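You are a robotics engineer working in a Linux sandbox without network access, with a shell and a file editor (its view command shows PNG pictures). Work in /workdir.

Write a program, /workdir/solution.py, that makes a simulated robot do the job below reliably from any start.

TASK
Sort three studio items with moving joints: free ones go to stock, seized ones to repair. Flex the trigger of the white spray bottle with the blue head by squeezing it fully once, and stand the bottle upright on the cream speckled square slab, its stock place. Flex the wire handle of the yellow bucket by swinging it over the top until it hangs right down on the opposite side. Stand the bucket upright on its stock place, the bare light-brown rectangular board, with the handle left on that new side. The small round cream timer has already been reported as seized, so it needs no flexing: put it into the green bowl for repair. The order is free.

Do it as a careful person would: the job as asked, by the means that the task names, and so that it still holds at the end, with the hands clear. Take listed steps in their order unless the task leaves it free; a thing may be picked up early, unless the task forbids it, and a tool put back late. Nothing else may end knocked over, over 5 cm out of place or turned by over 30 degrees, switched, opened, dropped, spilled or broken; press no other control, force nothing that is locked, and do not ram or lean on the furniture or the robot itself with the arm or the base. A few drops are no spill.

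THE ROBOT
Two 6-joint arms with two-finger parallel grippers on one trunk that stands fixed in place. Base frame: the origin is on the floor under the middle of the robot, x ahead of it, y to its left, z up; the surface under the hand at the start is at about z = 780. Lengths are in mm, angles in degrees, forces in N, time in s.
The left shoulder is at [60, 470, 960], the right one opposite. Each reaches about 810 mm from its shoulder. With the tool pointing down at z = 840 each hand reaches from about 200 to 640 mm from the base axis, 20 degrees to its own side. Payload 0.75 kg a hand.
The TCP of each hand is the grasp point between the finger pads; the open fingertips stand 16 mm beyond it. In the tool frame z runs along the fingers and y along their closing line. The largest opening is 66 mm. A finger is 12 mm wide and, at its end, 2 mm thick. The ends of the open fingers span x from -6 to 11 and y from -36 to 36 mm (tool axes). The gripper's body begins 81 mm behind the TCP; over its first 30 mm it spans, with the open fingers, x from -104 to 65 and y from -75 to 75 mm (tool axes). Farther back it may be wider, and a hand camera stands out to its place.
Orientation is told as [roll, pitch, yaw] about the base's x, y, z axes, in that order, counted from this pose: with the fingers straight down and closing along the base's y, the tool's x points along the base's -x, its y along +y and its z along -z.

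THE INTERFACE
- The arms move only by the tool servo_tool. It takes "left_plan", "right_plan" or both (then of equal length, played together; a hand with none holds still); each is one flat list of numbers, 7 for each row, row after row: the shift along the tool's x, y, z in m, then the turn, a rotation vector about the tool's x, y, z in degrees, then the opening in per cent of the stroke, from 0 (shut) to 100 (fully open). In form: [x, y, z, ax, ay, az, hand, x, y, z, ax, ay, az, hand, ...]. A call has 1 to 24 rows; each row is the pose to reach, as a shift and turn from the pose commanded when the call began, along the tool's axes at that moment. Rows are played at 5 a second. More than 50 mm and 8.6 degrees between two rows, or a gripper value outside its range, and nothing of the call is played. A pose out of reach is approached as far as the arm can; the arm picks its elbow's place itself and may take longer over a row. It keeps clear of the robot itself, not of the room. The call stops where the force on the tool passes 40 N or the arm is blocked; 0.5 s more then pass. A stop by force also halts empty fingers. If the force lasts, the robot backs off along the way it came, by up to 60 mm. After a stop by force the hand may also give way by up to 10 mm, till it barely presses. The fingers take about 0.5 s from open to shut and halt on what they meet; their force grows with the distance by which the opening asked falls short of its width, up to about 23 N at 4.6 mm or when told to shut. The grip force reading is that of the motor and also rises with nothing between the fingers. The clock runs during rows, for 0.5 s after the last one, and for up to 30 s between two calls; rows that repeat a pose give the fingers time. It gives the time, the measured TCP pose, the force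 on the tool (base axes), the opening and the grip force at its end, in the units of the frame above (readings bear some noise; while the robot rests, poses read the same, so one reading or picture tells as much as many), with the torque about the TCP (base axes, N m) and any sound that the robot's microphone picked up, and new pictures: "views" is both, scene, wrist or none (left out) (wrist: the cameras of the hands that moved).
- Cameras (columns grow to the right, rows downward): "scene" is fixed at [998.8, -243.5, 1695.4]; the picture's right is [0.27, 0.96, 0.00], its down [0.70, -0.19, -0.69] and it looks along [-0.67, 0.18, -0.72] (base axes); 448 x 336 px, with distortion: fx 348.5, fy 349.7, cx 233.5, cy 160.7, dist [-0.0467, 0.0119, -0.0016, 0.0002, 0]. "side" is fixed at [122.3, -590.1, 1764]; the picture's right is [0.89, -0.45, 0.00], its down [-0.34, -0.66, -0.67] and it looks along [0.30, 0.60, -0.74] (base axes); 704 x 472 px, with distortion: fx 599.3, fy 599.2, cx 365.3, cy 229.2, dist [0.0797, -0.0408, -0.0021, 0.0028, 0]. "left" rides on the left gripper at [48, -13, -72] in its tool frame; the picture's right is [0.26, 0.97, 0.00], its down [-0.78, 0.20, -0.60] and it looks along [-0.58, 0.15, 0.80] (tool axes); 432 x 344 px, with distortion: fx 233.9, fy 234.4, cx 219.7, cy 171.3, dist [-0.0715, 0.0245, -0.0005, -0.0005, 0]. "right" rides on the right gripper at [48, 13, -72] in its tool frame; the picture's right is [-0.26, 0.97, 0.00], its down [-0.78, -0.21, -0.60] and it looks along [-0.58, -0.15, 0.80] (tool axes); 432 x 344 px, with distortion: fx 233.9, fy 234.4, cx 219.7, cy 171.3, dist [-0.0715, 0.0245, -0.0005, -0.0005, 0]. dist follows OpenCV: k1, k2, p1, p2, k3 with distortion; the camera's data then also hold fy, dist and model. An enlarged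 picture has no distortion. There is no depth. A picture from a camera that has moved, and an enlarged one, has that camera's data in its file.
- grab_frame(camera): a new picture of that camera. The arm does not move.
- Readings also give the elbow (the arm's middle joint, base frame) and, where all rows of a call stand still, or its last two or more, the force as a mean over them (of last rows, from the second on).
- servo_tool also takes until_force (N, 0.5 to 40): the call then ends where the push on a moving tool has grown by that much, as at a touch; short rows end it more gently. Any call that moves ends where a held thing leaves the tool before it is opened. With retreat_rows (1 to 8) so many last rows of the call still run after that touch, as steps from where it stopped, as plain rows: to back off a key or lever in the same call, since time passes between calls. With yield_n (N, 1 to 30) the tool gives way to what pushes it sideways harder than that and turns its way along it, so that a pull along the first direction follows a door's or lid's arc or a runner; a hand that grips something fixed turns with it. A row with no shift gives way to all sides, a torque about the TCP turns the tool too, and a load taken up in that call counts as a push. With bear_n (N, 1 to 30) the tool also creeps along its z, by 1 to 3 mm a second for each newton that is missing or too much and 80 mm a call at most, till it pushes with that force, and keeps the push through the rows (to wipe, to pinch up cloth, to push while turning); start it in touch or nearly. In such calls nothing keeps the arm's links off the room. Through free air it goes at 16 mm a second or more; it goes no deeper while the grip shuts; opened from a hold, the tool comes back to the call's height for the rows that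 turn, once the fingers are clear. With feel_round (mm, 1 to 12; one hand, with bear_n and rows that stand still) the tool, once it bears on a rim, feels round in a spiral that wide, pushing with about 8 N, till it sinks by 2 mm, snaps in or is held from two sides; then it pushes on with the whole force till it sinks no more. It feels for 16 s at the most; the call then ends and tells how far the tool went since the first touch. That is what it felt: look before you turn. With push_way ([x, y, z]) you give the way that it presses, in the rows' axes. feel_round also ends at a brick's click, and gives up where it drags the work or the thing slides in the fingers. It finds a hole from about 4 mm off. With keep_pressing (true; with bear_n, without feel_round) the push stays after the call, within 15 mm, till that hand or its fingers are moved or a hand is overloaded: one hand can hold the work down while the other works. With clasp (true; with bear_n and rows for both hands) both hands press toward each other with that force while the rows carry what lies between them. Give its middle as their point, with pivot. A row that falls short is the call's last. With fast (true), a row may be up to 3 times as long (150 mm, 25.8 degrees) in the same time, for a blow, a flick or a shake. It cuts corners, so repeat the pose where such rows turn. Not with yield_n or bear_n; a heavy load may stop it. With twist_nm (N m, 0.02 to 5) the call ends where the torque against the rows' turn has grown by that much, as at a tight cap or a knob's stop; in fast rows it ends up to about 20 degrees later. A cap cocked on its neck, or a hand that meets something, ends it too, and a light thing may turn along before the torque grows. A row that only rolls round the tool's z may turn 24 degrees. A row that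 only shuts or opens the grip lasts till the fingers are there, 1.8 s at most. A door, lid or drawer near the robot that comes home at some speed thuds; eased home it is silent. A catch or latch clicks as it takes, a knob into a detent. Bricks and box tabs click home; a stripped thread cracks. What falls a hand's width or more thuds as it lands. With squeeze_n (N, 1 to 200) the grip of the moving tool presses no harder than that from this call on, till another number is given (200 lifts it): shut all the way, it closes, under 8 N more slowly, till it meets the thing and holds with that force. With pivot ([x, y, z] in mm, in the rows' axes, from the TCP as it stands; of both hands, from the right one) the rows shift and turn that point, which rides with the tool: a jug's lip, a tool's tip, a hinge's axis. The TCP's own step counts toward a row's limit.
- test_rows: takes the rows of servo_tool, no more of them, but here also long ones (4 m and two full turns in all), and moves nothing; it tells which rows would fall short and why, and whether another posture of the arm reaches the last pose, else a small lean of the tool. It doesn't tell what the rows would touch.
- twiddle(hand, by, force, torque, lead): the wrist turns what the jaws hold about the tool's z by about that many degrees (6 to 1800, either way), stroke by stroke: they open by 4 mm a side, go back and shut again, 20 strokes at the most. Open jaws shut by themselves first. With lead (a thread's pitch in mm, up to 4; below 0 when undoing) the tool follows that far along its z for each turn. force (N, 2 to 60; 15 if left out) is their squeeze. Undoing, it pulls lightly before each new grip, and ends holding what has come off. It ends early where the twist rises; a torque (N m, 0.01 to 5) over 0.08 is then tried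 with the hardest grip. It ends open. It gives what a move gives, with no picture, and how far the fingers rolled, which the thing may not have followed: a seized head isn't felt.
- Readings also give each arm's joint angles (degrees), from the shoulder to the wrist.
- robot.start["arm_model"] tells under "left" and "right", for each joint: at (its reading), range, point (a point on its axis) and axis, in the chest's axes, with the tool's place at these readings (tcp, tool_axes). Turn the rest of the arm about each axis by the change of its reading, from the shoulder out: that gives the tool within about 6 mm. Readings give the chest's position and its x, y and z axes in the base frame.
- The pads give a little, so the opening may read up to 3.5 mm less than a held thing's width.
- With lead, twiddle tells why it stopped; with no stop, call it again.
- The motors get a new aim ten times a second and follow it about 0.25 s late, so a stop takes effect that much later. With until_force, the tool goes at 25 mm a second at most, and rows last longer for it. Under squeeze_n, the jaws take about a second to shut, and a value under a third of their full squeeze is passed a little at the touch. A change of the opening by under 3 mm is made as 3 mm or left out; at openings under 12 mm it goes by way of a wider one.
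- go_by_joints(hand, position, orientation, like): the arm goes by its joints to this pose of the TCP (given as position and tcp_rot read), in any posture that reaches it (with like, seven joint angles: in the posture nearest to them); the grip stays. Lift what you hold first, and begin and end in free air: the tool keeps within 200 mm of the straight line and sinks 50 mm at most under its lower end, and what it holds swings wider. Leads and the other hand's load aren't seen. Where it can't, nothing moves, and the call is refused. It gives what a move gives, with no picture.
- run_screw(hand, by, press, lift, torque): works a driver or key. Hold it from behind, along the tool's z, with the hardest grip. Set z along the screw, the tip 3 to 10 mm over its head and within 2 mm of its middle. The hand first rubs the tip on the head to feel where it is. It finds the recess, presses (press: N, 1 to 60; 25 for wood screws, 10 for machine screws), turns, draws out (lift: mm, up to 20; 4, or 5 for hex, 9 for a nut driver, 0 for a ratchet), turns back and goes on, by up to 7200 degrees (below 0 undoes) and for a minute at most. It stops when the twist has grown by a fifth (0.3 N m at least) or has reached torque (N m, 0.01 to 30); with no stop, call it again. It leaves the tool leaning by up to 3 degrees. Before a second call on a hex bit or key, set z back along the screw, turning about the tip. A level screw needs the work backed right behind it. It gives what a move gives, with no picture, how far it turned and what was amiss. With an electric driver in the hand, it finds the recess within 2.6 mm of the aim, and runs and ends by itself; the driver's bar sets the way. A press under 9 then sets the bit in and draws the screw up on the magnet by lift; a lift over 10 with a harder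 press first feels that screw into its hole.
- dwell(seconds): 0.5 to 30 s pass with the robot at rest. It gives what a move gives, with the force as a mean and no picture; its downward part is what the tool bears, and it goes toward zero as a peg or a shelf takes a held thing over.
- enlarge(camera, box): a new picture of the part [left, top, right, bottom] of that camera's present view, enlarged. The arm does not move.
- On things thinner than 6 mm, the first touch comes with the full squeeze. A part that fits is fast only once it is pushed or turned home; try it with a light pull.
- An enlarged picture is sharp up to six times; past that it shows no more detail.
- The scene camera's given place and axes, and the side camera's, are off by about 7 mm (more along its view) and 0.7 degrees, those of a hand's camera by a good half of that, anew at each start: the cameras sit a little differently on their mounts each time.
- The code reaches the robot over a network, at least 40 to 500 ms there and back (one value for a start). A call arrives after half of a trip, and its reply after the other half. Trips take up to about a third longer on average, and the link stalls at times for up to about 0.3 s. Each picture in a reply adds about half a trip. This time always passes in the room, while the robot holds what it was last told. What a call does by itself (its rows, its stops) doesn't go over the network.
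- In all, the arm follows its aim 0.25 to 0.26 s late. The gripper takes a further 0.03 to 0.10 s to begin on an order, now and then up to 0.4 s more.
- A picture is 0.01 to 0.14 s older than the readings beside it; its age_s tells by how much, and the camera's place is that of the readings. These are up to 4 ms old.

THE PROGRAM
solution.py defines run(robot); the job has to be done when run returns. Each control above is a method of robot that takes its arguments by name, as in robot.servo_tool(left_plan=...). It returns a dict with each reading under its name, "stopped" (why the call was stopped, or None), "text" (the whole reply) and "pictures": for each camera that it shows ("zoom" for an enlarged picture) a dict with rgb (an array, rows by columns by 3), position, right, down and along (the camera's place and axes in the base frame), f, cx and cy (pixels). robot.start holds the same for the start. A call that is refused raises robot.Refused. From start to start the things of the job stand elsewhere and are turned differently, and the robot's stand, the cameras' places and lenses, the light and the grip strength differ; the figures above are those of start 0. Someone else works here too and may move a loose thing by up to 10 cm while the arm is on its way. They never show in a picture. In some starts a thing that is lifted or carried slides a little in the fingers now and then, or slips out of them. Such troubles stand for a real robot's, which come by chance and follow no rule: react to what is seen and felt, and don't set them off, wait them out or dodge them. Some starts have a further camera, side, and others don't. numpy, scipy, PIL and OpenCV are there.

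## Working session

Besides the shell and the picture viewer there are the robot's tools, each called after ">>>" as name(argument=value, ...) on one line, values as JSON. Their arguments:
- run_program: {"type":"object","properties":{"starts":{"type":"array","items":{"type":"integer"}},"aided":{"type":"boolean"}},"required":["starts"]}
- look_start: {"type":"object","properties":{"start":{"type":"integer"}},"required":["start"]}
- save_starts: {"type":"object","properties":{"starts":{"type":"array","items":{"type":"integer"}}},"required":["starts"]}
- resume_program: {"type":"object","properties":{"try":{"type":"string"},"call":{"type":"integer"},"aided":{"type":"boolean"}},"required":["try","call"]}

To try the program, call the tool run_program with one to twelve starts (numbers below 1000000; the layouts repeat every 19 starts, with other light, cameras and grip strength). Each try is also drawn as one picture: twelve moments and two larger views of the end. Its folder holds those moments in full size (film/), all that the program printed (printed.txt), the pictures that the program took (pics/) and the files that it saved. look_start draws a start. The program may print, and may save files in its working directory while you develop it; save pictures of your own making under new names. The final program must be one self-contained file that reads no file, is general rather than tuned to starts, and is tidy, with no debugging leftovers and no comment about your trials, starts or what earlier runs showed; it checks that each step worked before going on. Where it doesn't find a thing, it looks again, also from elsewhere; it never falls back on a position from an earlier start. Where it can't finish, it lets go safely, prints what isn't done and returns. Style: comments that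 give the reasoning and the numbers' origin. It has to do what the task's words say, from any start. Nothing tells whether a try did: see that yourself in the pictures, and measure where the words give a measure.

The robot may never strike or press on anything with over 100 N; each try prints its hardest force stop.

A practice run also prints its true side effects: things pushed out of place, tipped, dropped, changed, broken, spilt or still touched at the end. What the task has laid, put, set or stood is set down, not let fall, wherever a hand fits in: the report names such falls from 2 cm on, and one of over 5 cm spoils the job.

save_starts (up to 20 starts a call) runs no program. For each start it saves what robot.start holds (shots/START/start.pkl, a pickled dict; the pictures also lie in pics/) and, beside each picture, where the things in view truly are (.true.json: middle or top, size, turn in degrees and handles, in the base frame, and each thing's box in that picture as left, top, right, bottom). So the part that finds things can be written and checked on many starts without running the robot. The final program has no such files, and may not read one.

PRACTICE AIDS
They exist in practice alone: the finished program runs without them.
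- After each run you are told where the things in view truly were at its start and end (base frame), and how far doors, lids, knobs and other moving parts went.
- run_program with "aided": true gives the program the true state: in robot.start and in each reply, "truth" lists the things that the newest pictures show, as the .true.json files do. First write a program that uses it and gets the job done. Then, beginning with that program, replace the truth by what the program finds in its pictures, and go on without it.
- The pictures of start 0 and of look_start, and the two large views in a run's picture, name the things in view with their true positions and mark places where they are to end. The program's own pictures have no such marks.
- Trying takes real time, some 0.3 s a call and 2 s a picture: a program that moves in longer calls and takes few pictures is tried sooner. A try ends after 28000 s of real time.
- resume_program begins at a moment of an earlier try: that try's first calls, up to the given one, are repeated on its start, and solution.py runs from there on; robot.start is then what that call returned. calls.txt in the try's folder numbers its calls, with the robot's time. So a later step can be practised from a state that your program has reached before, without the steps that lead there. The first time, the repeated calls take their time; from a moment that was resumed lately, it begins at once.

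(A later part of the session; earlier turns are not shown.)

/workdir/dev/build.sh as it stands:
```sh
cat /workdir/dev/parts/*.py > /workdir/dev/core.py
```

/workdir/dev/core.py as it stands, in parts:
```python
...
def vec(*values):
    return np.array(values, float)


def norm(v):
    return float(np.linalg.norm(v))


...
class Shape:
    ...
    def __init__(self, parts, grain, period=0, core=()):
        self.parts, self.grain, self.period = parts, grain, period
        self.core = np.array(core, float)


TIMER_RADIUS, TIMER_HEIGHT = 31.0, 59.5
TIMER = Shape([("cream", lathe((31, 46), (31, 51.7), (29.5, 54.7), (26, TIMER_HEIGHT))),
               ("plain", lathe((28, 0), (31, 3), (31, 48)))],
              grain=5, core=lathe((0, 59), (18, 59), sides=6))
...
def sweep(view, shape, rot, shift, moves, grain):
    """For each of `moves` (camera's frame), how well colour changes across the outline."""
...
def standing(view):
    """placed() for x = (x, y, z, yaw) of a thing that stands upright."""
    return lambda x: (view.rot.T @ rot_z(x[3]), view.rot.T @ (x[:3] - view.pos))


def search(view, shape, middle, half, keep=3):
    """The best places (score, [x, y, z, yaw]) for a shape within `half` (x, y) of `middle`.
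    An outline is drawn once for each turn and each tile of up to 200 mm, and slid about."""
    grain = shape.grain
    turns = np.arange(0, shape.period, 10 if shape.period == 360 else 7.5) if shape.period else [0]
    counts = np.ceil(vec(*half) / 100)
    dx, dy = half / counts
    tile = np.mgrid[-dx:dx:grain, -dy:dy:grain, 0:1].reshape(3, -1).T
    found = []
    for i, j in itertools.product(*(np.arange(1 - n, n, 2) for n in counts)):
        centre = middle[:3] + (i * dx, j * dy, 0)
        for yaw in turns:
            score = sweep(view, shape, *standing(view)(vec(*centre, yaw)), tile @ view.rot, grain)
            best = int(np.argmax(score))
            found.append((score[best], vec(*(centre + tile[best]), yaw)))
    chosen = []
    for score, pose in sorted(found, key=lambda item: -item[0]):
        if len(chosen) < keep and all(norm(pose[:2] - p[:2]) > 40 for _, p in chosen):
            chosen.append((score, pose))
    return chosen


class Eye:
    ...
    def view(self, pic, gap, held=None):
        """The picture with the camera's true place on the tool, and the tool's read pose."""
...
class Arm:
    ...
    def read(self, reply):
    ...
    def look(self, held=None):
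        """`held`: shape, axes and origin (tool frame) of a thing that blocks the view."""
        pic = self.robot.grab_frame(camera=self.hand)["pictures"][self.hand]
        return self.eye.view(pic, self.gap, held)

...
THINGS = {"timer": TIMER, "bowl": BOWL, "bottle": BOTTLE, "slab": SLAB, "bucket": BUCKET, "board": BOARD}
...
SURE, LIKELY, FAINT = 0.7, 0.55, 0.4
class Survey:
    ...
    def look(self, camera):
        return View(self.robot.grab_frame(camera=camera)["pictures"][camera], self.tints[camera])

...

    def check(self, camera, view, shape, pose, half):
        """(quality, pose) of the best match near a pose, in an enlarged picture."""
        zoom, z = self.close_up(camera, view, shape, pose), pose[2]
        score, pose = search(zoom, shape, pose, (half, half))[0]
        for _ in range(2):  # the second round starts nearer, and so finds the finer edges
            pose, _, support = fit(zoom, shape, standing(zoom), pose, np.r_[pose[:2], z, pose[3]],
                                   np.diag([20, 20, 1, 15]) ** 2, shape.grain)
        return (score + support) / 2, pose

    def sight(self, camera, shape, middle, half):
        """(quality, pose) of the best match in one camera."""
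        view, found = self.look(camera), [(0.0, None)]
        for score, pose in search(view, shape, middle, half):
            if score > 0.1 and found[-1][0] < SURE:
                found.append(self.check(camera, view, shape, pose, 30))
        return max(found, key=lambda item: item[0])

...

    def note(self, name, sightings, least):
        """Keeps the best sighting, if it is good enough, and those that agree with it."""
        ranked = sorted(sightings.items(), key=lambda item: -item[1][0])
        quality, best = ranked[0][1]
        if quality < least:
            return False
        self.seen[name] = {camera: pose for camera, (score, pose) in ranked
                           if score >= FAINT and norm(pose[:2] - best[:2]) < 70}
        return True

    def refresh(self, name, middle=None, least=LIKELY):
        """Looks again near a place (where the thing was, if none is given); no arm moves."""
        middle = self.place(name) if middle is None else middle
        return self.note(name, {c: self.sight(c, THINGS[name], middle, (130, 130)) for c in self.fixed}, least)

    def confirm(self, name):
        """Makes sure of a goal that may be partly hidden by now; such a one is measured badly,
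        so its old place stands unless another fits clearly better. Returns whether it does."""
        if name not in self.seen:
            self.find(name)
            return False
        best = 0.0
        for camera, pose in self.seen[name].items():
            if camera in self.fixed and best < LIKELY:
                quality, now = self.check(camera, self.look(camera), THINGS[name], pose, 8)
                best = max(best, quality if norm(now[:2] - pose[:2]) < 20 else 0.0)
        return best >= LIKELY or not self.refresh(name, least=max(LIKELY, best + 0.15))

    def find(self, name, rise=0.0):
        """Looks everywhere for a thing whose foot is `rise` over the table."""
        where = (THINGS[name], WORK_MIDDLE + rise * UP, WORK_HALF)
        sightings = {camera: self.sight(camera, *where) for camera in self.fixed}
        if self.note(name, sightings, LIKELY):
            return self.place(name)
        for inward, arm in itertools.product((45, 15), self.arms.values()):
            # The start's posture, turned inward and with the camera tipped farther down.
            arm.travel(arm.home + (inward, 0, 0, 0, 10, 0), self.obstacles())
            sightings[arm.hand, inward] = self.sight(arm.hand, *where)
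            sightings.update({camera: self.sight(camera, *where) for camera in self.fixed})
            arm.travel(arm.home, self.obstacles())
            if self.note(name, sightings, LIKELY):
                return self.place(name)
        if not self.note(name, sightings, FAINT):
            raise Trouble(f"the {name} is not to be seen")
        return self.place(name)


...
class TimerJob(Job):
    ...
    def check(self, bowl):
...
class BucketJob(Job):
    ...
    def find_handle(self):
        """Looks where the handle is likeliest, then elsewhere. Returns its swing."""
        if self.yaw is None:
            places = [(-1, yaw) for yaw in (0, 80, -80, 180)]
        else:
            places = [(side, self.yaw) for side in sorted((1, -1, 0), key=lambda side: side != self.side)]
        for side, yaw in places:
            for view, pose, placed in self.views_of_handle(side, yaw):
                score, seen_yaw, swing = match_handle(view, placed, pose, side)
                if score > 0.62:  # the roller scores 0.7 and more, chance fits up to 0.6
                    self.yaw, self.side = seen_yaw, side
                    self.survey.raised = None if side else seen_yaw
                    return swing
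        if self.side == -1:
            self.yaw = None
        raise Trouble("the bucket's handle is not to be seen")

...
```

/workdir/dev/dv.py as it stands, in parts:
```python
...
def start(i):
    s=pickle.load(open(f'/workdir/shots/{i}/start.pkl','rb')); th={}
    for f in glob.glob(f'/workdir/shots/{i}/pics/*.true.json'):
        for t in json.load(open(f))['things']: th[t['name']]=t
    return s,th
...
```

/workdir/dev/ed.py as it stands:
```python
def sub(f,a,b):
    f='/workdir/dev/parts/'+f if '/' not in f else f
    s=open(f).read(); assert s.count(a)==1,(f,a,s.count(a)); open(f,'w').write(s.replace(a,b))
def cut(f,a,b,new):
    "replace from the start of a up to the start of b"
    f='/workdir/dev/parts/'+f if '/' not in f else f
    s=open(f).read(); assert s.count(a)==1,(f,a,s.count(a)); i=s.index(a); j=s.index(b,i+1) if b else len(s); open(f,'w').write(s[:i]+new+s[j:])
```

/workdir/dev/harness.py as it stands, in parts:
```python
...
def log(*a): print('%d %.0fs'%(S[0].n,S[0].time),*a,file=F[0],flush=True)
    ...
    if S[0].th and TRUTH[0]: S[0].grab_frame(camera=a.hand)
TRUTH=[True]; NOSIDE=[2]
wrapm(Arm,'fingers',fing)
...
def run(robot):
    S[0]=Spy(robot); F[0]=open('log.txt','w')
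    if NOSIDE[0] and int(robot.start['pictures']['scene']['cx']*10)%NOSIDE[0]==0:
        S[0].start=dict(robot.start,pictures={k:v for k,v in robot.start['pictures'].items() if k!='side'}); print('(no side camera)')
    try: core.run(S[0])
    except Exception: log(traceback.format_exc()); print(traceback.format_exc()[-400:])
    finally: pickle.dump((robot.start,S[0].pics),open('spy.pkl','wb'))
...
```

```bash
cd /workdir; for f in runs/0[345]*/log.txt; do x=$(grep "match_handle 1" $f | sed 's/.*\[\([0-9.]*\),.*/\1/' | tr '\n' ' '); [ -n "$x" ] && echo -n "${f:14:3}: $x| "; done; echo; cd dev; cat > /tmp/e4.py <<'E'
from ed import *
f='60_survey.py'
sub('76_bucket.py',"if score > 0.62:  # the roller scores 0.7 and more, chance fits up to 0.6","if score > 0.67:  # the roller scores 0.7 and more, chance fits up to 0.62")
sub('30_vision.py','''def search(view, shape, middle, half, keep=3):
    """The best places (score, [x, y, z, yaw]) for a shape within `half` (x, y) of `middle`.
    An outline is drawn once for each turn and each tile of up to 200 mm, and slid about."""
    grain = shape.grain
    turns = np.arange(0, shape.period, 10 if shape.period == 360 else 7.5) if shape.period else [0]
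''','''def search(view, shape, middle, half, yaw=None):
    """The three best places (score, [x, y, z, yaw]) for a shape within `half` (x, y) of `middle`
    and, given a `yaw`, turned nearly so. An outline is drawn once for each turn and each tile
    of up to 200 mm, and slid about."""
    grain = shape.grain
    turns = np.arange(0, shape.period, 10 if shape.period == 360 else 7.5) if shape.period else [0]
    turns = [angle for angle in turns if yaw is None or shape.turned_alike(angle, yaw)]
''')
sub('30_vision.py','''        for yaw in turns:
            score = sweep(view, shape, *standing(view)(vec(*centre, yaw)), tile @ view.rot, grain)
            best = int(np.argmax(score))
            found.append((score[best], vec(*(centre + tile[best]), yaw)))
''','''        for angle in turns:
            score = sweep(view, shape, *standing(view)(vec(*centre, angle)), tile @ view.rot, grain)
            best = int(np.argmax(score))
            found.append((score[best], vec(*(centre + tile[best]), angle)))
''')
sub('30_vision.py',"if len(chosen) < keep and","if len(chosen) < 3 and")
sub('20_shapes.py','''        self.core = np.array(core, float)
''','''        self.core = np.array(core, float)

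    def turned_alike(self, a, b):
        """Within 35 degrees, which tells lengthwise from crosswise."""
        return not self.period or (a - b + 35) % self.period < 70
''')
sub(f,'''    def check(self, camera, view, shape, pose, half):''','''    def check(self, camera, view, shape, pose, half, yaw=None):''')
sub(f,"search(zoom, shape, pose, (half, half))[0]","search(zoom, shape, pose, (half, half), yaw)[0]")
sub(f,'''    def sight(self, camera, shape, middle, half):''','''    def sight(self, camera, shape, middle, half, yaw=None):''')
sub(f,"in search(view, shape, middle, half):","in search(view, shape, middle, half, yaw):")
sub(f,"self.check(camera, view, shape, pose, 30))","self.check(camera, view, shape, pose, 30, yaw))")
cut(f,"    def note(self","    def find(self",'''    def note(self, name, sightings, least):
        """Keeps the best sighting, if it is good enough, and those that agree with it. A faint
        one is kept only if the fixed cameras have none better."""
        ranked = sorted(sightings.items(), key=lambda item: -item[1][0])
        quality, best = ranked[0][1]
        if quality < least:
            return False
        fair = np.clip(max(sightings[camera][0] for camera in self.fixed), FAINT, LIKELY)
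        self.seen[name] = {camera: pose for camera, (score, pose) in ranked
                           if score >= fair and norm(pose[:2] - best[:2]) < 70
                           and THINGS[name].turned_alike(pose[3], best[3])}
        return True

    def confirm(self, name):
        """Makes sure of a thing that may be partly hidden by now, without moving an arm. Such
        a one is measured badly, and two edges of the board fit crosswise as well; so its old
        place stands unless one nearby, turned alike, fits clearly better. Returns whether it does."""
        if name not in self.seen:
            self.find(name)
            return False
        shape, place, best = THINGS[name], self.place(name), 0.0
        for camera, pose in self.seen[name].items():
            if camera in self.fixed and best < LIKELY:
                quality, now = self.check(camera, self.look(camera), shape, pose, 8, place[3])
                best = max(best, quality if norm(now[:2] - pose[:2]) < 20 else 0.0)
        if best >= LIKELY:
            return True
        sightings = {camera: self.sight(camera, shape, place, (130, 130), place[3]) for camera in self.fixed}
        return not self.note(name, sightings, max(LIKELY, best + 0.15))

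''')
sub('/workdir/dev/harness.py',"int(robot.start['pictures']['scene']['cx']*10)%NOSIDE[0]==0","int(robot.start['pictures']['scene']['position'][0]*10)%NOSIDE[0]==0")
E
PYTHONPATH=. python3 /tmp/e4.py; sh build.sh; grep -n "refresh" core.py; python3 -c "import core"
```

```text
213: 0.75 0.78 | 305: 0.65 | 307: 0.43 0.7 | 312: 0.54 0.77 | 313: 0.8 | 314: 0 0.47 0.92 | 316: 0.38 0.83 | 317: 0.61 0.86 | 319: 0.44 0 0.81 | 320: 0 0.43 0.82 | 321: 0.45 0.8 | 322: 0.56 0.42 0.91 | 305: 0.66 | 307: 0.41 0.62 0.89 | 314: 0 0.48 0.89 | 316: 0.27 0.84 0.29 0.83 | 318: 0.85 0 0.89 | 320: 0 0.43 0.84 | 323: 0 0.59 0.81 | 324: 0.35 0 0.33 0 0.43 0.65 | 325: 0.41 0.59 0.94 | 326: 0.85 | 327: 0.59 0.82 | 329: 0.75 | 330: 0.51 0.66 | 328: 0.67 | 329: 0.71 | 331: 0.84 | 332: 0.34 0.68 | 333: 0 0.46 0.89 | 334: 0.41 0.49 0.47 0.95 | 335: 0.42 0.66 | 336: 0.42 0.5 0.87 | 
```

```bash
cd /workdir/dev; cat > /tmp/e5.py <<'E'
from ed import *
sub('60_survey.py',"""        return not self.note(name, sightings, max(LIKELY, best + 0.15))
""","""        self.note(name, sightings, max(LIKELY, best + 0.15))
        return norm(self.place(name)[:2] - place[:2]) < 25
""")
sub('76_bucket.py',"the roller scores 0.7 and more, chance","the roller mostly scores over 0.7, chance")
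E
PYTHONPATH=. python3 /tmp/e5.py; sh build.sh; python3 -c "import core"
```

```text
(no output)
```

>>> run_program(starts=[337,338,339,340,341,342,343,344], aided=true)

```text
start 337: the program ran to its end; ended at 308 s after 251 calls; force stops 0; side effects: none; picture: runs/057_start337/film.png
truly, at the start (base frame, mm): kitchen timer middle [300.0, 164.0, 797.0], turned -68.0 degrees; scrap bowl middle [350.0, 310.0, 806.0], turned -90.0 degrees; reclaim bucket handle middle [347.0, -290.0, 1018.0], turned to 93.0 degrees (shut 93.0, open -93.0); trigger of the water sprayer middle [570.0, 42.0, 939.0], turned to -0.0 degrees (shut 0.0, open 22.0); water sprayer middle [570.0, 13.0, 882.0], turned -90.0 degrees; kiln shelf middle [554.0, 264.0, 785.0], turned 83.0 degrees; reclaim bucket middle [480.0, -290.0, 912.0], turned -90.0 degrees; spare board middle [400.0, -30.0, 783.0], turned -90.0 degrees
truly, at the end (base frame, mm): kitchen timer middle [352.0, 308.0, 804.0], turned -44.0 degrees; scrap bowl middle [351.0, 309.0, 806.0], turned -90.0 degrees; reclaim bucket handle middle [501.0, -109.0, 1025.0], turned to -93.0 degrees (shut 93.0, open -93.0); trigger of the water sprayer middle [573.0, 312.0, 949.0], turned to -0.0 degrees (shut 0.0, open 22.0); water sprayer middle [567.0, 283.0, 892.0], turned -102.0 degrees; kiln shelf middle [555.0, 264.0, 785.0], turned 83.0 degrees; reclaim bucket middle [390.0, -37.0, 919.0], turned -123.0 degrees; spare board middle [400.0, -30.0, 783.0], turned -90.0 degrees; dial middle [352.0, 308.0, 835.0], turned to 0.0 degrees (shut 0.0, open 355.0)
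truly, parts that move: reclaim bucket handle turns from 93 (shut) to -93 (open) degrees: 93 at the start, -93 to 93 on the way, -93 at the end; trigger of the water sprayer turns from 0 (shut) to 22 (open) degrees: -0 at the start, -0 to 22 on the way, -0 at the end; dial turns from 0 (shut) to 355 (open) degrees: 0 at the start, 0 to 0 on the way, 0 at the end
(no side camera)
done: timer into the bowl
done: spray bottle flexed and on the slab
done: bucket handle swung over and bucket on the board

start 338: the program ran to its end; ended at 336 s after 278 calls; force stops 0; side effects: none; picture: runs/057_start338/film.png
truly, at the start (base frame, mm): kitchen timer middle [298.0, 233.0, 797.0], turned -168.0 degrees; scrap bowl middle [326.0, 359.0, 806.0], turned -179.0 degrees; reclaim bucket handle middle [347.0, -240.0, 1018.0], turned to 93.0 degrees (shut 93.0, open -93.0); trigger of the water sprayer middle [570.0, 92.0, 939.0], turned to -0.0 degrees (shut 0.0, open 22.0); water sprayer middle [570.0, 63.0, 882.0], turned -90.0 degrees; kiln shelf middle [545.0, 307.0, 785.0], turned 91.0 degrees; reclaim bucket middle [480.0, -240.0, 912.0], turned -90.0 degrees; spare board middle [400.0, 20.0, 783.0], turned -90.0 degrees; dial middle [298.0, 233.0, 828.0], turned to 0.0 degrees (shut 0.0, open 355.0)
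truly, at the end (base frame, mm): kitchen timer middle [329.0, 358.0, 804.0], turned -147.0 degrees; scrap bowl middle [326.0, 358.0, 806.0], turned -179.0 degrees; reclaim bucket handle middle [524.0, -45.0, 1025.0], turned to -93.0 degrees (shut 93.0, open -93.0); trigger of the water sprayer middle [553.0, 349.0, 949.0], turned to -0.0 degrees (shut 0.0, open 22.0); water sprayer middle [551.0, 320.0, 892.0], turned -94.0 degrees; kiln shelf middle [545.0, 307.0, 785.0], turned 91.0 degrees; reclaim bucket middle [405.0, 15.0, 919.0], turned -117.0 degrees; spare board middle [400.0, 20.0, 783.0], turned -90.0 degrees; dial middle [329.0, 358.0, 835.0], turned to 0.0 degrees (shut 0.0, open 355.0)
truly, parts that move: reclaim bucket handle turns from 93 (shut) to -93 (open) degrees: 93 at the start, -93 to 93 on the way, -93 at the end; trigger of the water sprayer turns from 0 (shut) to 22 (open) degrees: -0 at the start, -0 to 22 on the way, -0 at the end; dial turns from 0 (shut) to 355 (open) degrees: 0 at the start, 0 to 0 on the way, 0 at the end
done: timer into the bowl
done: spray bottle flexed and on the slab
done: bucket handle swung over and bucket on the board

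start 339: the program ran to its end; ended at 358 s after 274 calls; force stops 0; side effects: none; picture: runs/057_start339/film.png
truly, at the start (base frame, mm): kitchen timer middle [368.0, 312.0, 797.0], turned -6.0 degrees; scrap bowl middle [432.0, 467.0, 806.0], turned 168.0 degrees; reclaim bucket handle middle [347.0, -240.0, 1018.0], turned to 93.0 degrees (shut 93.0, open -93.0); trigger of the water sprayer middle [570.0, 92.0, 939.0], turned to -0.0 degrees (shut 0.0, open 22.0); water sprayer middle [570.0, 63.0, 882.0], turned -90.0 degrees; kiln shelf middle [510.0, 270.0, 785.0], turned -90.0 degrees; reclaim bucket middle [480.0, -240.0, 912.0], turned -90.0 degrees; spare board middle [400.0, 20.0, 783.0], turned -90.0 degrees; dial middle [368.0, 312.0, 828.0], turned to 0.0 degrees (shut 0.0, open 355.0)
truly, at the end (base frame, mm): kitchen timer middle [433.0, 465.0, 804.0], turned 20.0 degrees; scrap bowl middle [434.0, 467.0, 806.0], turned 168.0 degrees; reclaim bucket handle middle [507.0, -51.0, 1025.0], turned to -93.0 degrees (shut 93.0, open -93.0); trigger of the water sprayer middle [512.0, 313.0, 949.0], turned to -0.0 degrees (shut 0.0, open 22.0); water sprayer middle [512.0, 284.0, 892.0], turned -92.0 degrees; kiln shelf middle [510.0, 270.0, 785.0], turned -90.0 degrees; reclaim bucket middle [392.0, 15.0, 919.0], turned -120.0 degrees; spare board middle [400.0, 20.0, 783.0], turned -90.0 degrees; dial middle [433.0, 465.0, 835.0], turned to 0.0 degrees (shut 0.0, open 355.0)
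truly, parts that move: reclaim bucket handle turns from 93 (shut) to -93 (open) degrees: 93 at the start, -93 to 93 on the way, -93 at the end; trigger of the water sprayer turns from 0 (shut) to 22 (open) degrees: -0 at the start, -0 to 22 on the way, -0 at the end; dial turns from 0 (shut) to 355 (open) degrees: 0 at the start, 0 to 0 on the way, 0 at the end
(no side camera)
done: timer into the bowl
done: spray bottle flexed and on the slab
done: bucket handle swung over and bucket on the board

start 340: the program ran to its end; ended at 320 s after 310 calls; force stops 0; side effects: none; picture: runs/057_start340/film.png
truly, at the start (base frame, mm): kitchen timer middle [303.0, 239.0, 797.0], turned 11.0 degrees; scrap bowl middle [282.0, 376.0, 806.0], turned 154.0 degrees; reclaim bucket handle middle [297.0, -240.0, 1018.0], turned to 93.0 degrees (shut 93.0, open -93.0); trigger of the water sprayer middle [520.0, 92.0, 939.0], turned to -0.0 degrees (shut 0.0, open 22.0); water sprayer middle [520.0, 63.0, 882.0], turned -90.0 degrees; kiln shelf middle [511.0, 278.0, 785.0], turned -1.0 degrees; reclaim bucket middle [430.0, -240.0, 912.0], turned -90.0 degrees; spare board middle [350.0, 20.0, 783.0], turned -90.0 degrees; dial middle [303.0, 239.0, 828.0], turned to 0.0 degrees (shut 0.0, open 355.0); pat of clay middle [553.0, -496.0, 800.0], turned -2.0 degrees; pat of clay middle [553.0, -400.0, 800.0], turned -90.0 degrees
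truly, at the end (base frame, mm): kitchen timer middle [284.0, 376.0, 804.0], turned 31.0 degrees; scrap bowl middle [282.0, 376.0, 806.0], turned 154.0 degrees; reclaim bucket handle middle [468.0, -44.0, 1025.0], turned to -93.0 degrees (shut 93.0, open -93.0); trigger of the water sprayer middle [518.0, 326.0, 949.0], turned to -0.0 degrees (shut 0.0, open 22.0); water sprayer middle [516.0, 297.0, 892.0], turned -93.0 degrees; kiln shelf middle [511.0, 278.0, 785.0], turned -1.0 degrees; reclaim bucket middle [350.0, 16.0, 919.0], turned -117.0 degrees; spare board middle [350.0, 20.0, 783.0], turned -90.0 degrees; dial middle [284.0, 376.0, 835.0], turned to 0.0 degrees (shut 0.0, open 355.0); pat of clay middle [553.0, -496.0, 800.0], turned -2.0 degrees; pat of clay middle [553.0, -400.0, 800.0], turned -90.0 degrees
truly, parts that move: reclaim bucket handle turns from 93 (shut) to -93 (open) degrees: 93 at the start, -93 to 93 on the way, -93 at the end; trigger of the water sprayer turns from 0 (shut) to 22 (open) degrees: -0 at the start, -0 to 22 on the way, -0 at the end; dial turns from 0 (shut) to 355 (open) degrees: 0 at the start, 0 to 0 on the way, 0 at the end
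done: timer into the bowl
done: spray bottle flexed and on the slab
done: bucket handle swung over and bucket on the board

start 341: the program ran to its end; ended at 374 s after 334 calls; force stops 0; side effects: none; picture: runs/057_start341/film.png
truly, at the start (base frame, mm): kitchen timer middle [330.0, 155.0, 797.0], turned 57.0 degrees; scrap bowl middle [399.0, 344.0, 806.0], turned 9.0 degrees; reclaim bucket handle middle [347.0, -390.0, 1018.0], turned to 93.0 degrees (shut 93.0, open -93.0); trigger of the water sprayer middle [570.0, -58.0, 939.0], turned to -0.0 degrees (shut 0.0, open 22.0); water sprayer middle [570.0, -87.0, 882.0], turned -90.0 degrees; kiln shelf middle [491.0, 144.0, 785.0], turned 175.0 degrees; reclaim bucket middle [480.0, -390.0, 912.0], turned -90.0 degrees; spare board middle [400.0, -130.0, 783.0], turned -90.0 degrees
truly, at the end (base frame, mm): kitchen timer middle [401.0, 342.0, 804.0], turned 87.0 degrees; scrap bowl middle [399.0, 344.0, 806.0], turned 9.0 degrees; reclaim bucket handle middle [518.0, -188.0, 1025.0], turned to -93.0 degrees (shut 93.0, open -93.0); trigger of the water sprayer middle [471.0, 183.0, 949.0], turned to -0.0 degrees (shut 0.0, open 22.0); water sprayer middle [490.0, 161.0, 892.0], turned -51.0 degrees; kiln shelf middle [491.0, 144.0, 785.0], turned 175.0 degrees; reclaim bucket middle [399.0, -130.0, 919.0], turned -116.0 degrees; spare board middle [400.0, -130.0, 783.0], turned -90.0 degrees; dial middle [401.0, 342.0, 835.0], turned to 0.0 degrees (shut 0.0, open 355.0)
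truly, parts that move: reclaim bucket handle turns from 93 (shut) to -93 (open) degrees: 93 at the start, -93 to 93 on the way, -93 at the end; trigger of the water sprayer turns from 0 (shut) to 22 (open) degrees: -0 at the start, -0 to 22 on the way, -0 at the end; dial turns from 0 (shut) to 355 (open) degrees: 0 at the start, 0 to 0 on the way, 0 at the end; left table drawer slides from 0 (shut) to 330 (open) mm: 0 at the start, 0 to 0 on the way, 0 at the end; right table drawer slides from 0 (shut) to 330 (open) mm: 0 at the start, 0 to 0 on the way, 0 at the end
done: timer into the bowl
done: spray bottle flexed and on the slab
done: bucket handle swung over and bucket on the board

start 342: the program ran to its end; ended at 365 s after 260 calls; force stops 0; side effects: none; picture: runs/057_start342/film.png
truly, at the start (base frame, mm): kitchen timer middle [304.0, 220.0, 797.0], turned 9.0 degrees; scrap bowl middle [324.0, 389.0, 806.0], turned 92.0 degrees; reclaim bucket handle middle [347.0, -240.0, 1018.0], turned to 93.0 degrees (shut 93.0, open -93.0); trigger of the water sprayer middle [570.0, 92.0, 939.0], turned to -0.0 degrees (shut 0.0, open 22.0); water sprayer middle [570.0, 63.0, 882.0], turned -90.0 degrees; kiln shelf middle [531.0, 311.0, 785.0], turned -85.0 degrees; reclaim bucket middle [480.0, -240.0, 912.0], turned -90.0 degrees; spare board middle [400.0, 20.0, 783.0], turned -90.0 degrees; dial middle [304.0, 220.0, 828.0], turned to 0.0 degrees (shut 0.0, open 355.0)
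truly, at the end (base frame, mm): kitchen timer middle [323.0, 387.0, 804.0], turned 40.0 degrees; scrap bowl middle [322.0, 389.0, 806.0], turned 92.0 degrees; reclaim bucket handle middle [503.0, -35.0, 1025.0], turned to -93.0 degrees (shut 93.0, open -93.0); trigger of the water sprayer middle [536.0, 350.0, 949.0], turned to -0.0 degrees (shut 0.0, open 22.0); water sprayer middle [535.0, 320.0, 892.0], turned -92.0 degrees; kiln shelf middle [531.0, 311.0, 785.0], turned -85.0 degrees; reclaim bucket middle [385.0, 25.0, 919.0], turned -117.0 degrees; spare board middle [400.0, 20.0, 783.0], turned -90.0 degrees; dial middle [323.0, 387.0, 835.0], turned to 0.0 degrees (shut 0.0, open 355.0)
truly, parts that move: reclaim bucket handle turns from 93 (shut) to -93 (open) degrees: 93 at the start, -93 to 93 on the way, -93 at the end; trigger of the water sprayer turns from 0 (shut) to 22 (open) degrees: -0 at the start, -0 to 22 on the way, -0 at the end; dial turns from 0 (shut) to 355 (open) degrees: 0 at the start, 0 to 0 on the way, 0 at the end
(no side camera)
done: timer into the bowl
done: spray bottle flexed and on the slab
done: bucket handle swung over and bucket on the board

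start 343: the program ran to its end; ended at 420 s after 386 calls; force stops 0; side effects: none; picture: runs/057_start343/film.png
truly, at the start (base frame, mm): kitchen timer middle [324.0, 93.0, 797.0], turned -142.0 degrees; scrap bowl middle [335.0, 275.0, 806.0], turned -120.0 degrees; reclaim bucket handle middle [347.0, -390.0, 1018.0], turned to 93.0 degrees (shut 93.0, open -93.0); trigger of the water sprayer middle [570.0, -58.0, 939.0], turned to -0.0 degrees (shut 0.0, open 22.0); water sprayer middle [570.0, -87.0, 882.0], turned -90.0 degrees; kiln shelf middle [540.0, 174.0, 785.0], turned -171.0 degrees; reclaim bucket middle [480.0, -390.0, 912.0], turned -90.0 degrees; spare board middle [400.0, -130.0, 783.0], turned -90.0 degrees
truly, at the end (base frame, mm): kitchen timer middle [335.0, 277.0, 804.0], turned -120.0 degrees; scrap bowl middle [335.0, 275.0, 806.0], turned -120.0 degrees; reclaim bucket handle middle [514.0, -166.0, 1025.0], turned to -93.0 degrees (shut 93.0, open -93.0); trigger of the water sprayer middle [552.0, 211.0, 949.0], turned to -0.0 degrees (shut 0.0, open 22.0); water sprayer middle [550.0, 182.0, 892.0], turned -94.0 degrees; kiln shelf middle [540.0, 174.0, 785.0], turned -171.0 degrees; reclaim bucket middle [391.0, -116.0, 919.0], turned -112.0 degrees; spare board middle [400.0, -130.0, 783.0], turned -90.0 degrees; dial middle [335.0, 277.0, 835.0], turned to 0.1 degrees (shut 0.0, open 355.0)
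truly, parts that move: reclaim bucket handle turns from 93 (shut) to -93 (open) degrees: 93 at the start, -93 to 93 on the way, -93 at the end; trigger of the water sprayer turns from 0 (shut) to 22 (open) degrees: -0 at the start, -0 to 22 on the way, -0 at the end; dial turns from 0 (shut) to 355 (open) degrees: 0 at the start, 0 to 0.4 on the way, 0.1 at the end
(no side camera)
timer into the bowl: the left arm was stopped: stopped in row 12 (left hand): the held thing left the tool; the commanded pose is now the measured one; looking again
done: timer into the bowl
done: spray bottle flexed and on the slab
done: bucket handle swung over and bucket on the board

start 344: the program ran to its end; ended at 284 s after 320 calls; force stops 0; side effects: none; picture: runs/057_start344/film.png
truly, at the start (base frame, mm): kitchen timer middle [314.0, 222.0, 797.0], turned -2.0 degrees; scrap bowl middle [294.0, 439.0, 806.0], turned 96.0 degrees; reclaim bucket handle middle [297.0, -240.0, 1018.0], turned to 93.0 degrees (shut 93.0, open -93.0); trigger of the water sprayer middle [520.0, 92.0, 939.0], turned to -0.0 degrees (shut 0.0, open 22.0); water sprayer middle [520.0, 63.0, 882.0], turned -90.0 degrees; kiln shelf middle [491.0, 291.0, 785.0], turned 70.0 degrees; reclaim bucket middle [430.0, -240.0, 912.0], turned -90.0 degrees; spare board middle [350.0, 20.0, 783.0], turned -90.0 degrees; dial middle [314.0, 222.0, 828.0], turned to 0.0 degrees (shut 0.0, open 355.0); pat of clay middle [553.0, -496.0, 800.0], turned -2.0 degrees; pat of clay middle [553.0, -400.0, 800.0], turned -90.0 degrees
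truly, at the end (base frame, mm): kitchen timer middle [297.0, 439.0, 804.0], turned 33.0 degrees; scrap bowl middle [294.0, 439.0, 806.0], turned 96.0 degrees; reclaim bucket handle middle [471.0, -29.0, 1025.0], turned to -93.0 degrees (shut 93.0, open -93.0); trigger of the water sprayer middle [496.0, 330.0, 949.0], turned to -0.0 degrees (shut 0.0, open 22.0); water sprayer middle [494.0, 301.0, 892.0], turned -93.0 degrees; kiln shelf middle [491.0, 291.0, 785.0], turned 70.0 degrees; reclaim bucket middle [351.0, 28.0, 919.0], turned -115.0 degrees; spare board middle [350.0, 20.0, 783.0], turned -90.0 degrees; dial middle [297.0, 439.0, 835.0], turned to 0.0 degrees (shut 0.0, open 355.0); pat of clay middle [553.0, -496.0, 800.0], turned -2.0 degrees; pat of clay middle [553.0, -400.0, 800.0], turned -90.0 degrees
truly, parts that move: reclaim bucket handle turns from 93 (shut) to -93 (open) degrees: 93 at the start, -93 to 93 on the way, -93 at the end; trigger of the water sprayer turns from 0 (shut) to 22 (open) degrees: -0 at the start, -0 to 22 on the way, -0 at the end; dial turns from 0 (shut) to 355 (open) degrees: 0 at the start, 0 to 0 on the way, 0 at the end
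timer into the bowl: the left arm was stopped: stopped in row 7 (left hand): the held thing left the tool; the commanded pose is now the measured one; looking again
done: timer into the bowl
done: spray bottle flexed and on the slab
done: bucket handle swung over and bucket on the board
```

```bash
cd /workdir; cp dev/core.py dev/fallback_v2.py; for s in 343 344; do echo == $s; awk '/close_in timer/{f=1} /done: timer/{exit} f' runs/057_start$s/log.txt | cut -c1-170 | head -24; done; grep -l "left the tool" runs/*/log.txt | wc -l; grep -h -B3 -A4 "STOP.*left the tool" runs/0[345]*/log.txt | grep "fingers\|STOP\|picked" | cut -c1-130 | head -60
```

```text
== 343
37 26s close_in timer err [-0.  -0.3  0.7]
39 28s   track timer True [324.3  91.3 779.  -56.1  -1.6   2.   -0.7] sup 0.96
41 32s fingers left (0,) {} p [325.   91.1 814.8] q [56. 33. 91. -4. 57.  3.] gap 61.0 grip 28.5 F [ 1.9 -2.4  8.5]
43 35s STOP stopped in row 12 (left hand): the held thing left the tool; the commanded pose is now the measured one
43 35s PRINT timer into the bowl: the left arm was stopped: stopped in row 12 (left hand): the held thing left the tool; the commanded pose is now the measured one; looki
44 37s fingers left (14.0,) {} p [322.8  92.5 889.6] q [56. 26. 86. -3. 68.  2.] gap 14.0 grip 0.1 F [-0.9  0.2 -1. ]
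45 37s   TRUE timer [ 325.  103.  797. -141.    0.]
47 44s travel left p [ 301.3  470.5 1157.3] q [ -0. -19.  91.   0. 109.  -0.] gap 14.0 grip 0.1 F [11.4 -0.8  9.7]
49 44s confirm bowl True
51 44s   sight scene timer 0.96 [292.2 119.4 779.8   9.7] err [-32.8  16.4]
52 48s travel left p [ 252.2  177.9 1003.8] q [ 57.  -1. 102.  -0.  78.   0.] gap 66.0 grip 0.0 F [ 2.1 -1.1  6.5]
53 48s   track timer True [334.  104.8 777.4 -56.6  -1.1   1.   -0. ] sup 0.89
55 51s   track timer True [326.9 100.7 778.  -56.4  -1.9   1.7  -0.2] sup 0.97
57 52s   track timer True [324.9 100.8 778.6 -56.5  -1.7   2.1  -0.2] sup 0.99
59 54s   track timer True [324.7 101.2 779.  -56.7  -1.6   2.1  -0.1] sup 0.98
64 58s   track timer True [324.8 100.9 779.1 -56.7  -1.7   2.   -0.1] sup 0.99
64 58s close_in timer err [-0.4 -0.4  0.3]
68 62s   track timer True [325.1 101.3 779.1 -56.7  -1.7   1.9  -0. ] sup 0.97
70 66s fingers left (0,) {} p [326.1  99.6 816.7] q [56. 32. 93. -3. 56.  1.] gap 60.7 grip 29.0 F [ 3.7 -5.4 10.6]
73 71s picked ('timer', 62.0, 86.5) p [325.9  99.7 903. ] q [56. 24. 87. -3. 69. -0.] gap 60.5 grip 28.9 F [ -0.3   2.2 -11.9]
74 71s   TRUE timer [ 323.  104.  862. -142.    0.]
76 74s   TRUE timer [ 340.  271.  862. -121.    2.]
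76 74s   track bowl True [334.3 275.2 779.5 -35.8  -1.4   1.7  -0.1] sup 0.71
78 76s   TRUE timer [ 331.  277.  851. -120.    2.]
== 344
44 20s close_in timer err [ 1.1  0.1 -0. ]
48 24s   track timer True [314.6 227.4 780.9 -44.9  -1.1  -1.7  -0.3] sup 0.96
50 27s fingers left (0,) {} p [315.8 226.2 819.2] q [ 43.  17. 117.   0.  47.  -2.] gap 60.5 grip 33.1 F [-0.6  1.   7.5]
53 31s picked ('timer', 62.0, 86.5) p [314.8 226.6 904.5] q [ 44.   7. 112.   0.  63.  -1.] gap 60.5 grip 32.9 F [ -1.9  -1.  -10.7]
54 31s   TRUE timer [313. 223. 883.  -2.   0.]
55 33s STOP stopped in row 7 (left hand): the held thing left the tool; the commanded pose is now the measured one
55 33s PRINT timer into the bowl: the left arm was stopped: stopped in row 7 (left hand): the held thing left the tool; the commanded pose is now the measured one; lookin
56 35s fingers left (14.0,) {} p [313.9 314.8 906.3] q [ 31.  -3. 124.   0.  60.   1.] gap 14.0 grip 0.1 F [-1.   0.1  1. ]
57 35s   TRUE timer [327. 302. 797.   8.   0.]
59 40s travel left p [ 300.3  469.3 1155.3] q [ -0. -20.  92.   0. 108.   0.] gap 14.0 grip 0.1 F [ -0.3  -1.2 -10.9]
61 40s confirm bowl True
63 40s   sight scene timer 0.89 [329.9 299.7 780.    8.2] err [ 2.9 -2.3]
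65 40s   sight side timer 0.95 [314.5 302.3 780.1   1.6] err [-12.5   0.3]
66 43s travel left p [ 264.   338.7 1001.5] q [ 33. -21. 122.  -0.  78.   0.] gap 66.1 grip 0.0 F [12.4 -7.1  5.8]
67 43s   track timer True [331.  307.6 778.3 -32.9  -0.7  -2.1  -0.1] sup 0.93
69 45s   track timer True [328.9 305.9 780.1 -33.   -0.6  -2.2  -0.3] sup 0.95
71 47s   track timer True [326.3 305.1 780.6 -33.1  -0.6  -1.8  -0.9] sup 0.99
74 49s   track timer True [326.2 305.5 781.  -33.1  -0.7  -1.8  -0.9] sup 0.99
74 49s close_in timer err [ 0.  -0.2 -0.9]
77 51s   track timer True [326.5 305.7 781.1 -33.1  -0.7  -1.8  -0.9] sup 0.92
79 55s fingers left (0,) {} p [327.2 306.5 817.5] q [ 31.  12. 126.   1.  43.  -1.] gap 60.5 grip 32.8 F [ 4.7 -3.6  9.8]
82 59s picked ('timer', 62.0, 86.5) p [326.8 306.5 903.3] q [ 31.   1. 121.   0.  60.  -1.] gap 60.5 grip 33.4 F [ -1.    0.4 -10.7]
83 59s   TRUE timer [327. 303. 883.   8.   0.]
86 63s   TRUE timer [304. 441. 885.  34.   1.]
7
49 47s fingers left (0,) {} p [302.8 236.3 816.4] q [ 44.  14. 124.   1.  41.  -1.] gap 61.1 grip 33.0 F [-0.5  0.   4.4]
51 51s STOP stopped in row 13 (left hand): the held thing left the tool; the commanded pose is now the measured one
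52 54s fingers left (14.0,) {} p [301.6 237.4 899.6] q [ 44.   3. 118.   0.  57.  -0.] gap 13.9 grip 0.1 F [ 1.9 -0.8  1.7]
255 271s fingers right (0,) {} p [ 474.5 -277.3 1153.9] q [  10.   -3.   90.   42.   63. -114.] gap 17.8 grip 25.3 F [4.4 4.1 0.5]
257 273s STOP stopped in row 6 (right hand): the held thing left the tool; the commanded pose is now the measured one
258 275s fingers right (14.0,) {} p [ 474.1 -278.2 1181.6] q [  10.   -3.   84.   40.   66. -110.] gap 13.9 grip 0.1 F [3.9 2.3 3.
220 308s fingers right (0,) {} p [ 422.7 -186.5 1170.1] q [ 18.  23.  52.  56. 107. -40.] gap 18.0 grip 28.0 F [14.9  3.6  3.6]
222 311s STOP stopped in row 6 (right hand): the held thing left the tool; the commanded pose is now the measured one
223 313s fingers right (14.0,) {} p [ 420.7 -186.5 1201.5] q [ 18.  26.  42.  59. 112. -33.] gap 14.1 grip 0.0 F [7.5 2.8 5.1]
41 32s fingers left (0,) {} p [325.   91.1 814.8] q [56. 33. 91. -4. 57.  3.] gap 61.0 grip 28.5 F [ 1.9 -2.4  8.5]
43 35s STOP stopped in row 12 (left hand): the held thing left the tool; the commanded pose is now the measured one
44 37s fingers left (14.0,) {} p [322.8  92.5 889.6] q [56. 26. 86. -3. 68.  2.] gap 14.0 grip 0.1 F [-0.9  0.2 -1. ]
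50 27s fingers left (0,) {} p [315.8 226.2 819.2] q [ 43.  17. 117.   0.  47.  -2.] gap 60.5 grip 33.1 F [-0.6  1.   7.5]
53 31s picked ('timer', 62.0, 86.5) p [314.8 226.6 904.5] q [ 44.   7. 112.   0.  63.  -1.] gap 60.5 grip 32.9 F [ -1.9  -1.  -10.
55 33s STOP stopped in row 7 (left hand): the held thing left the tool; the commanded pose is now the measured one
56 35s fingers left (14.0,) {} p [313.9 314.8 906.3] q [ 31.  -3. 124.   0.  60.   1.] gap 14.0 grip 0.1 F [-1.   0.1  1. ]
```

```bash
cd /workdir/dev; sed -i 's/NOSIDE=\[2\]/NOSIDE=[4]/' harness.py; cat > brief.py <<'E'
"margins of a batch, from its logs"
import re,glob,sys,numpy as np
for f in sorted(glob.glob(f'/workdir/runs/{sys.argv[1]}*/log.txt')):
    L=open(f).read().split('\n'); tb=tk=0; prev={}; big=[]
    for l in L:
        m=re.search(r'TRUE (bottle|bucket|timer) \[(.*)\]',l)
        if m:
            x=np.array(m[2].split(),float)
            if m[1]=='bottle': tb=max(tb,x[4])
            if m[1]=='bucket': tk=max(tk,x[4])
    sup={n:min([float(m[1]) for l in L for m in [re.search(r'track '+re.escape(n)+r' True .* sup (\S+)',l)] if m] or [0]) for n in('timer','bowl','bottle','bucket+h')}
    sq=[re.search(r'gap (\S+)',l)[1] for l in L if "fingers" in l and ("squeeze': 15" in l)]
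    print(f[14:26],'tilt bottle',tb,'bucket',tk,'minsup',*sup.values(),'sq',sq,'lost',sum('False' in l and 'track' in l for l in L),'conf',sum('confirm' in l and 'False' in l for l in L),[l.split('SOUND')[1][:40] for l in L if 'SOUND' in l][:3])
E
python3 brief.py 056; python3 brief.py 057
```

```text
056_start328 tilt bottle 1.0 bucket 2.0 minsup 0.92 0.69 0.51 0.56 sq ['51.5'] lost 0 conf 0 []
056_start329 tilt bottle 1.0 bucket 1.0 minsup 0.84 0.67 0.62 0.57 sq ['51.8'] lost 0 conf 1 []
056_start331 tilt bottle 1.0 bucket 1.0 minsup 0.83 0.68 0.6 0.55 sq ['52.2'] lost 0 conf 0 []
056_start332 tilt bottle 7.0 bucket 2.0 minsup 0.82 0.65 0.62 0.57 sq ['52.2'] lost 0 conf 0 []
056_start333 tilt bottle 2.0 bucket 1.0 minsup 0.87 0.72 0.6 0.58 sq ['52.1'] lost 0 conf 0 []
056_start334 tilt bottle 7.0 bucket 2.0 minsup 0.88 0.64 0.65 0.57 sq ['51.7'] lost 0 conf 0 []
056_start335 tilt bottle 3.0 bucket 4.0 minsup 0.75 0.61 0.51 0.6 sq ['51.8'] lost 0 conf 0 []
056_start336 tilt bottle 1.0 bucket 4.0 minsup 0.83 0.68 0.56 0.53 sq ['52.1'] lost 0 conf 0 []
057_start337 tilt bottle 1.0 bucket 1.0 minsup 0.72 0.71 0.56 0.56 sq ['52.7'] lost 0 conf 0 []
057_start338 tilt bottle 1.0 bucket 2.0 minsup 0.65 0.73 0.58 0.53 sq ['52.0'] lost 0 conf 0 []
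057_start339 tilt bottle 2.0 bucket 2.0 minsup 0.82 0.65 0.61 0.54 sq ['51.7'] lost 0 conf 0 []
057_start340 tilt bottle 1.0 bucket 0 minsup 0.81 0.63 0.58 0.57 sq ['51.9'] lost 0 conf 0 []
057_start341 tilt bottle 6.0 bucket 1.0 minsup 0.85 0.73 0.48 0.58 sq ['51.8'] lost 0 conf 0 []
057_start342 tilt bottle 1.0 bucket 2.0 minsup 0.76 0.68 0.55 0.57 sq ['52.0'] lost 0 conf 0 []
057_start343 tilt bottle 2.0 bucket 5.0 minsup 0.86 0.71 0.46 0.58 sq ['51.8'] lost 0 conf 0 []
057_start344 tilt bottle 1.0 bucket 2.0 minsup 0.89 0.65 0.6 0.55 sq ['52.1'] lost 0 conf 0 []
```

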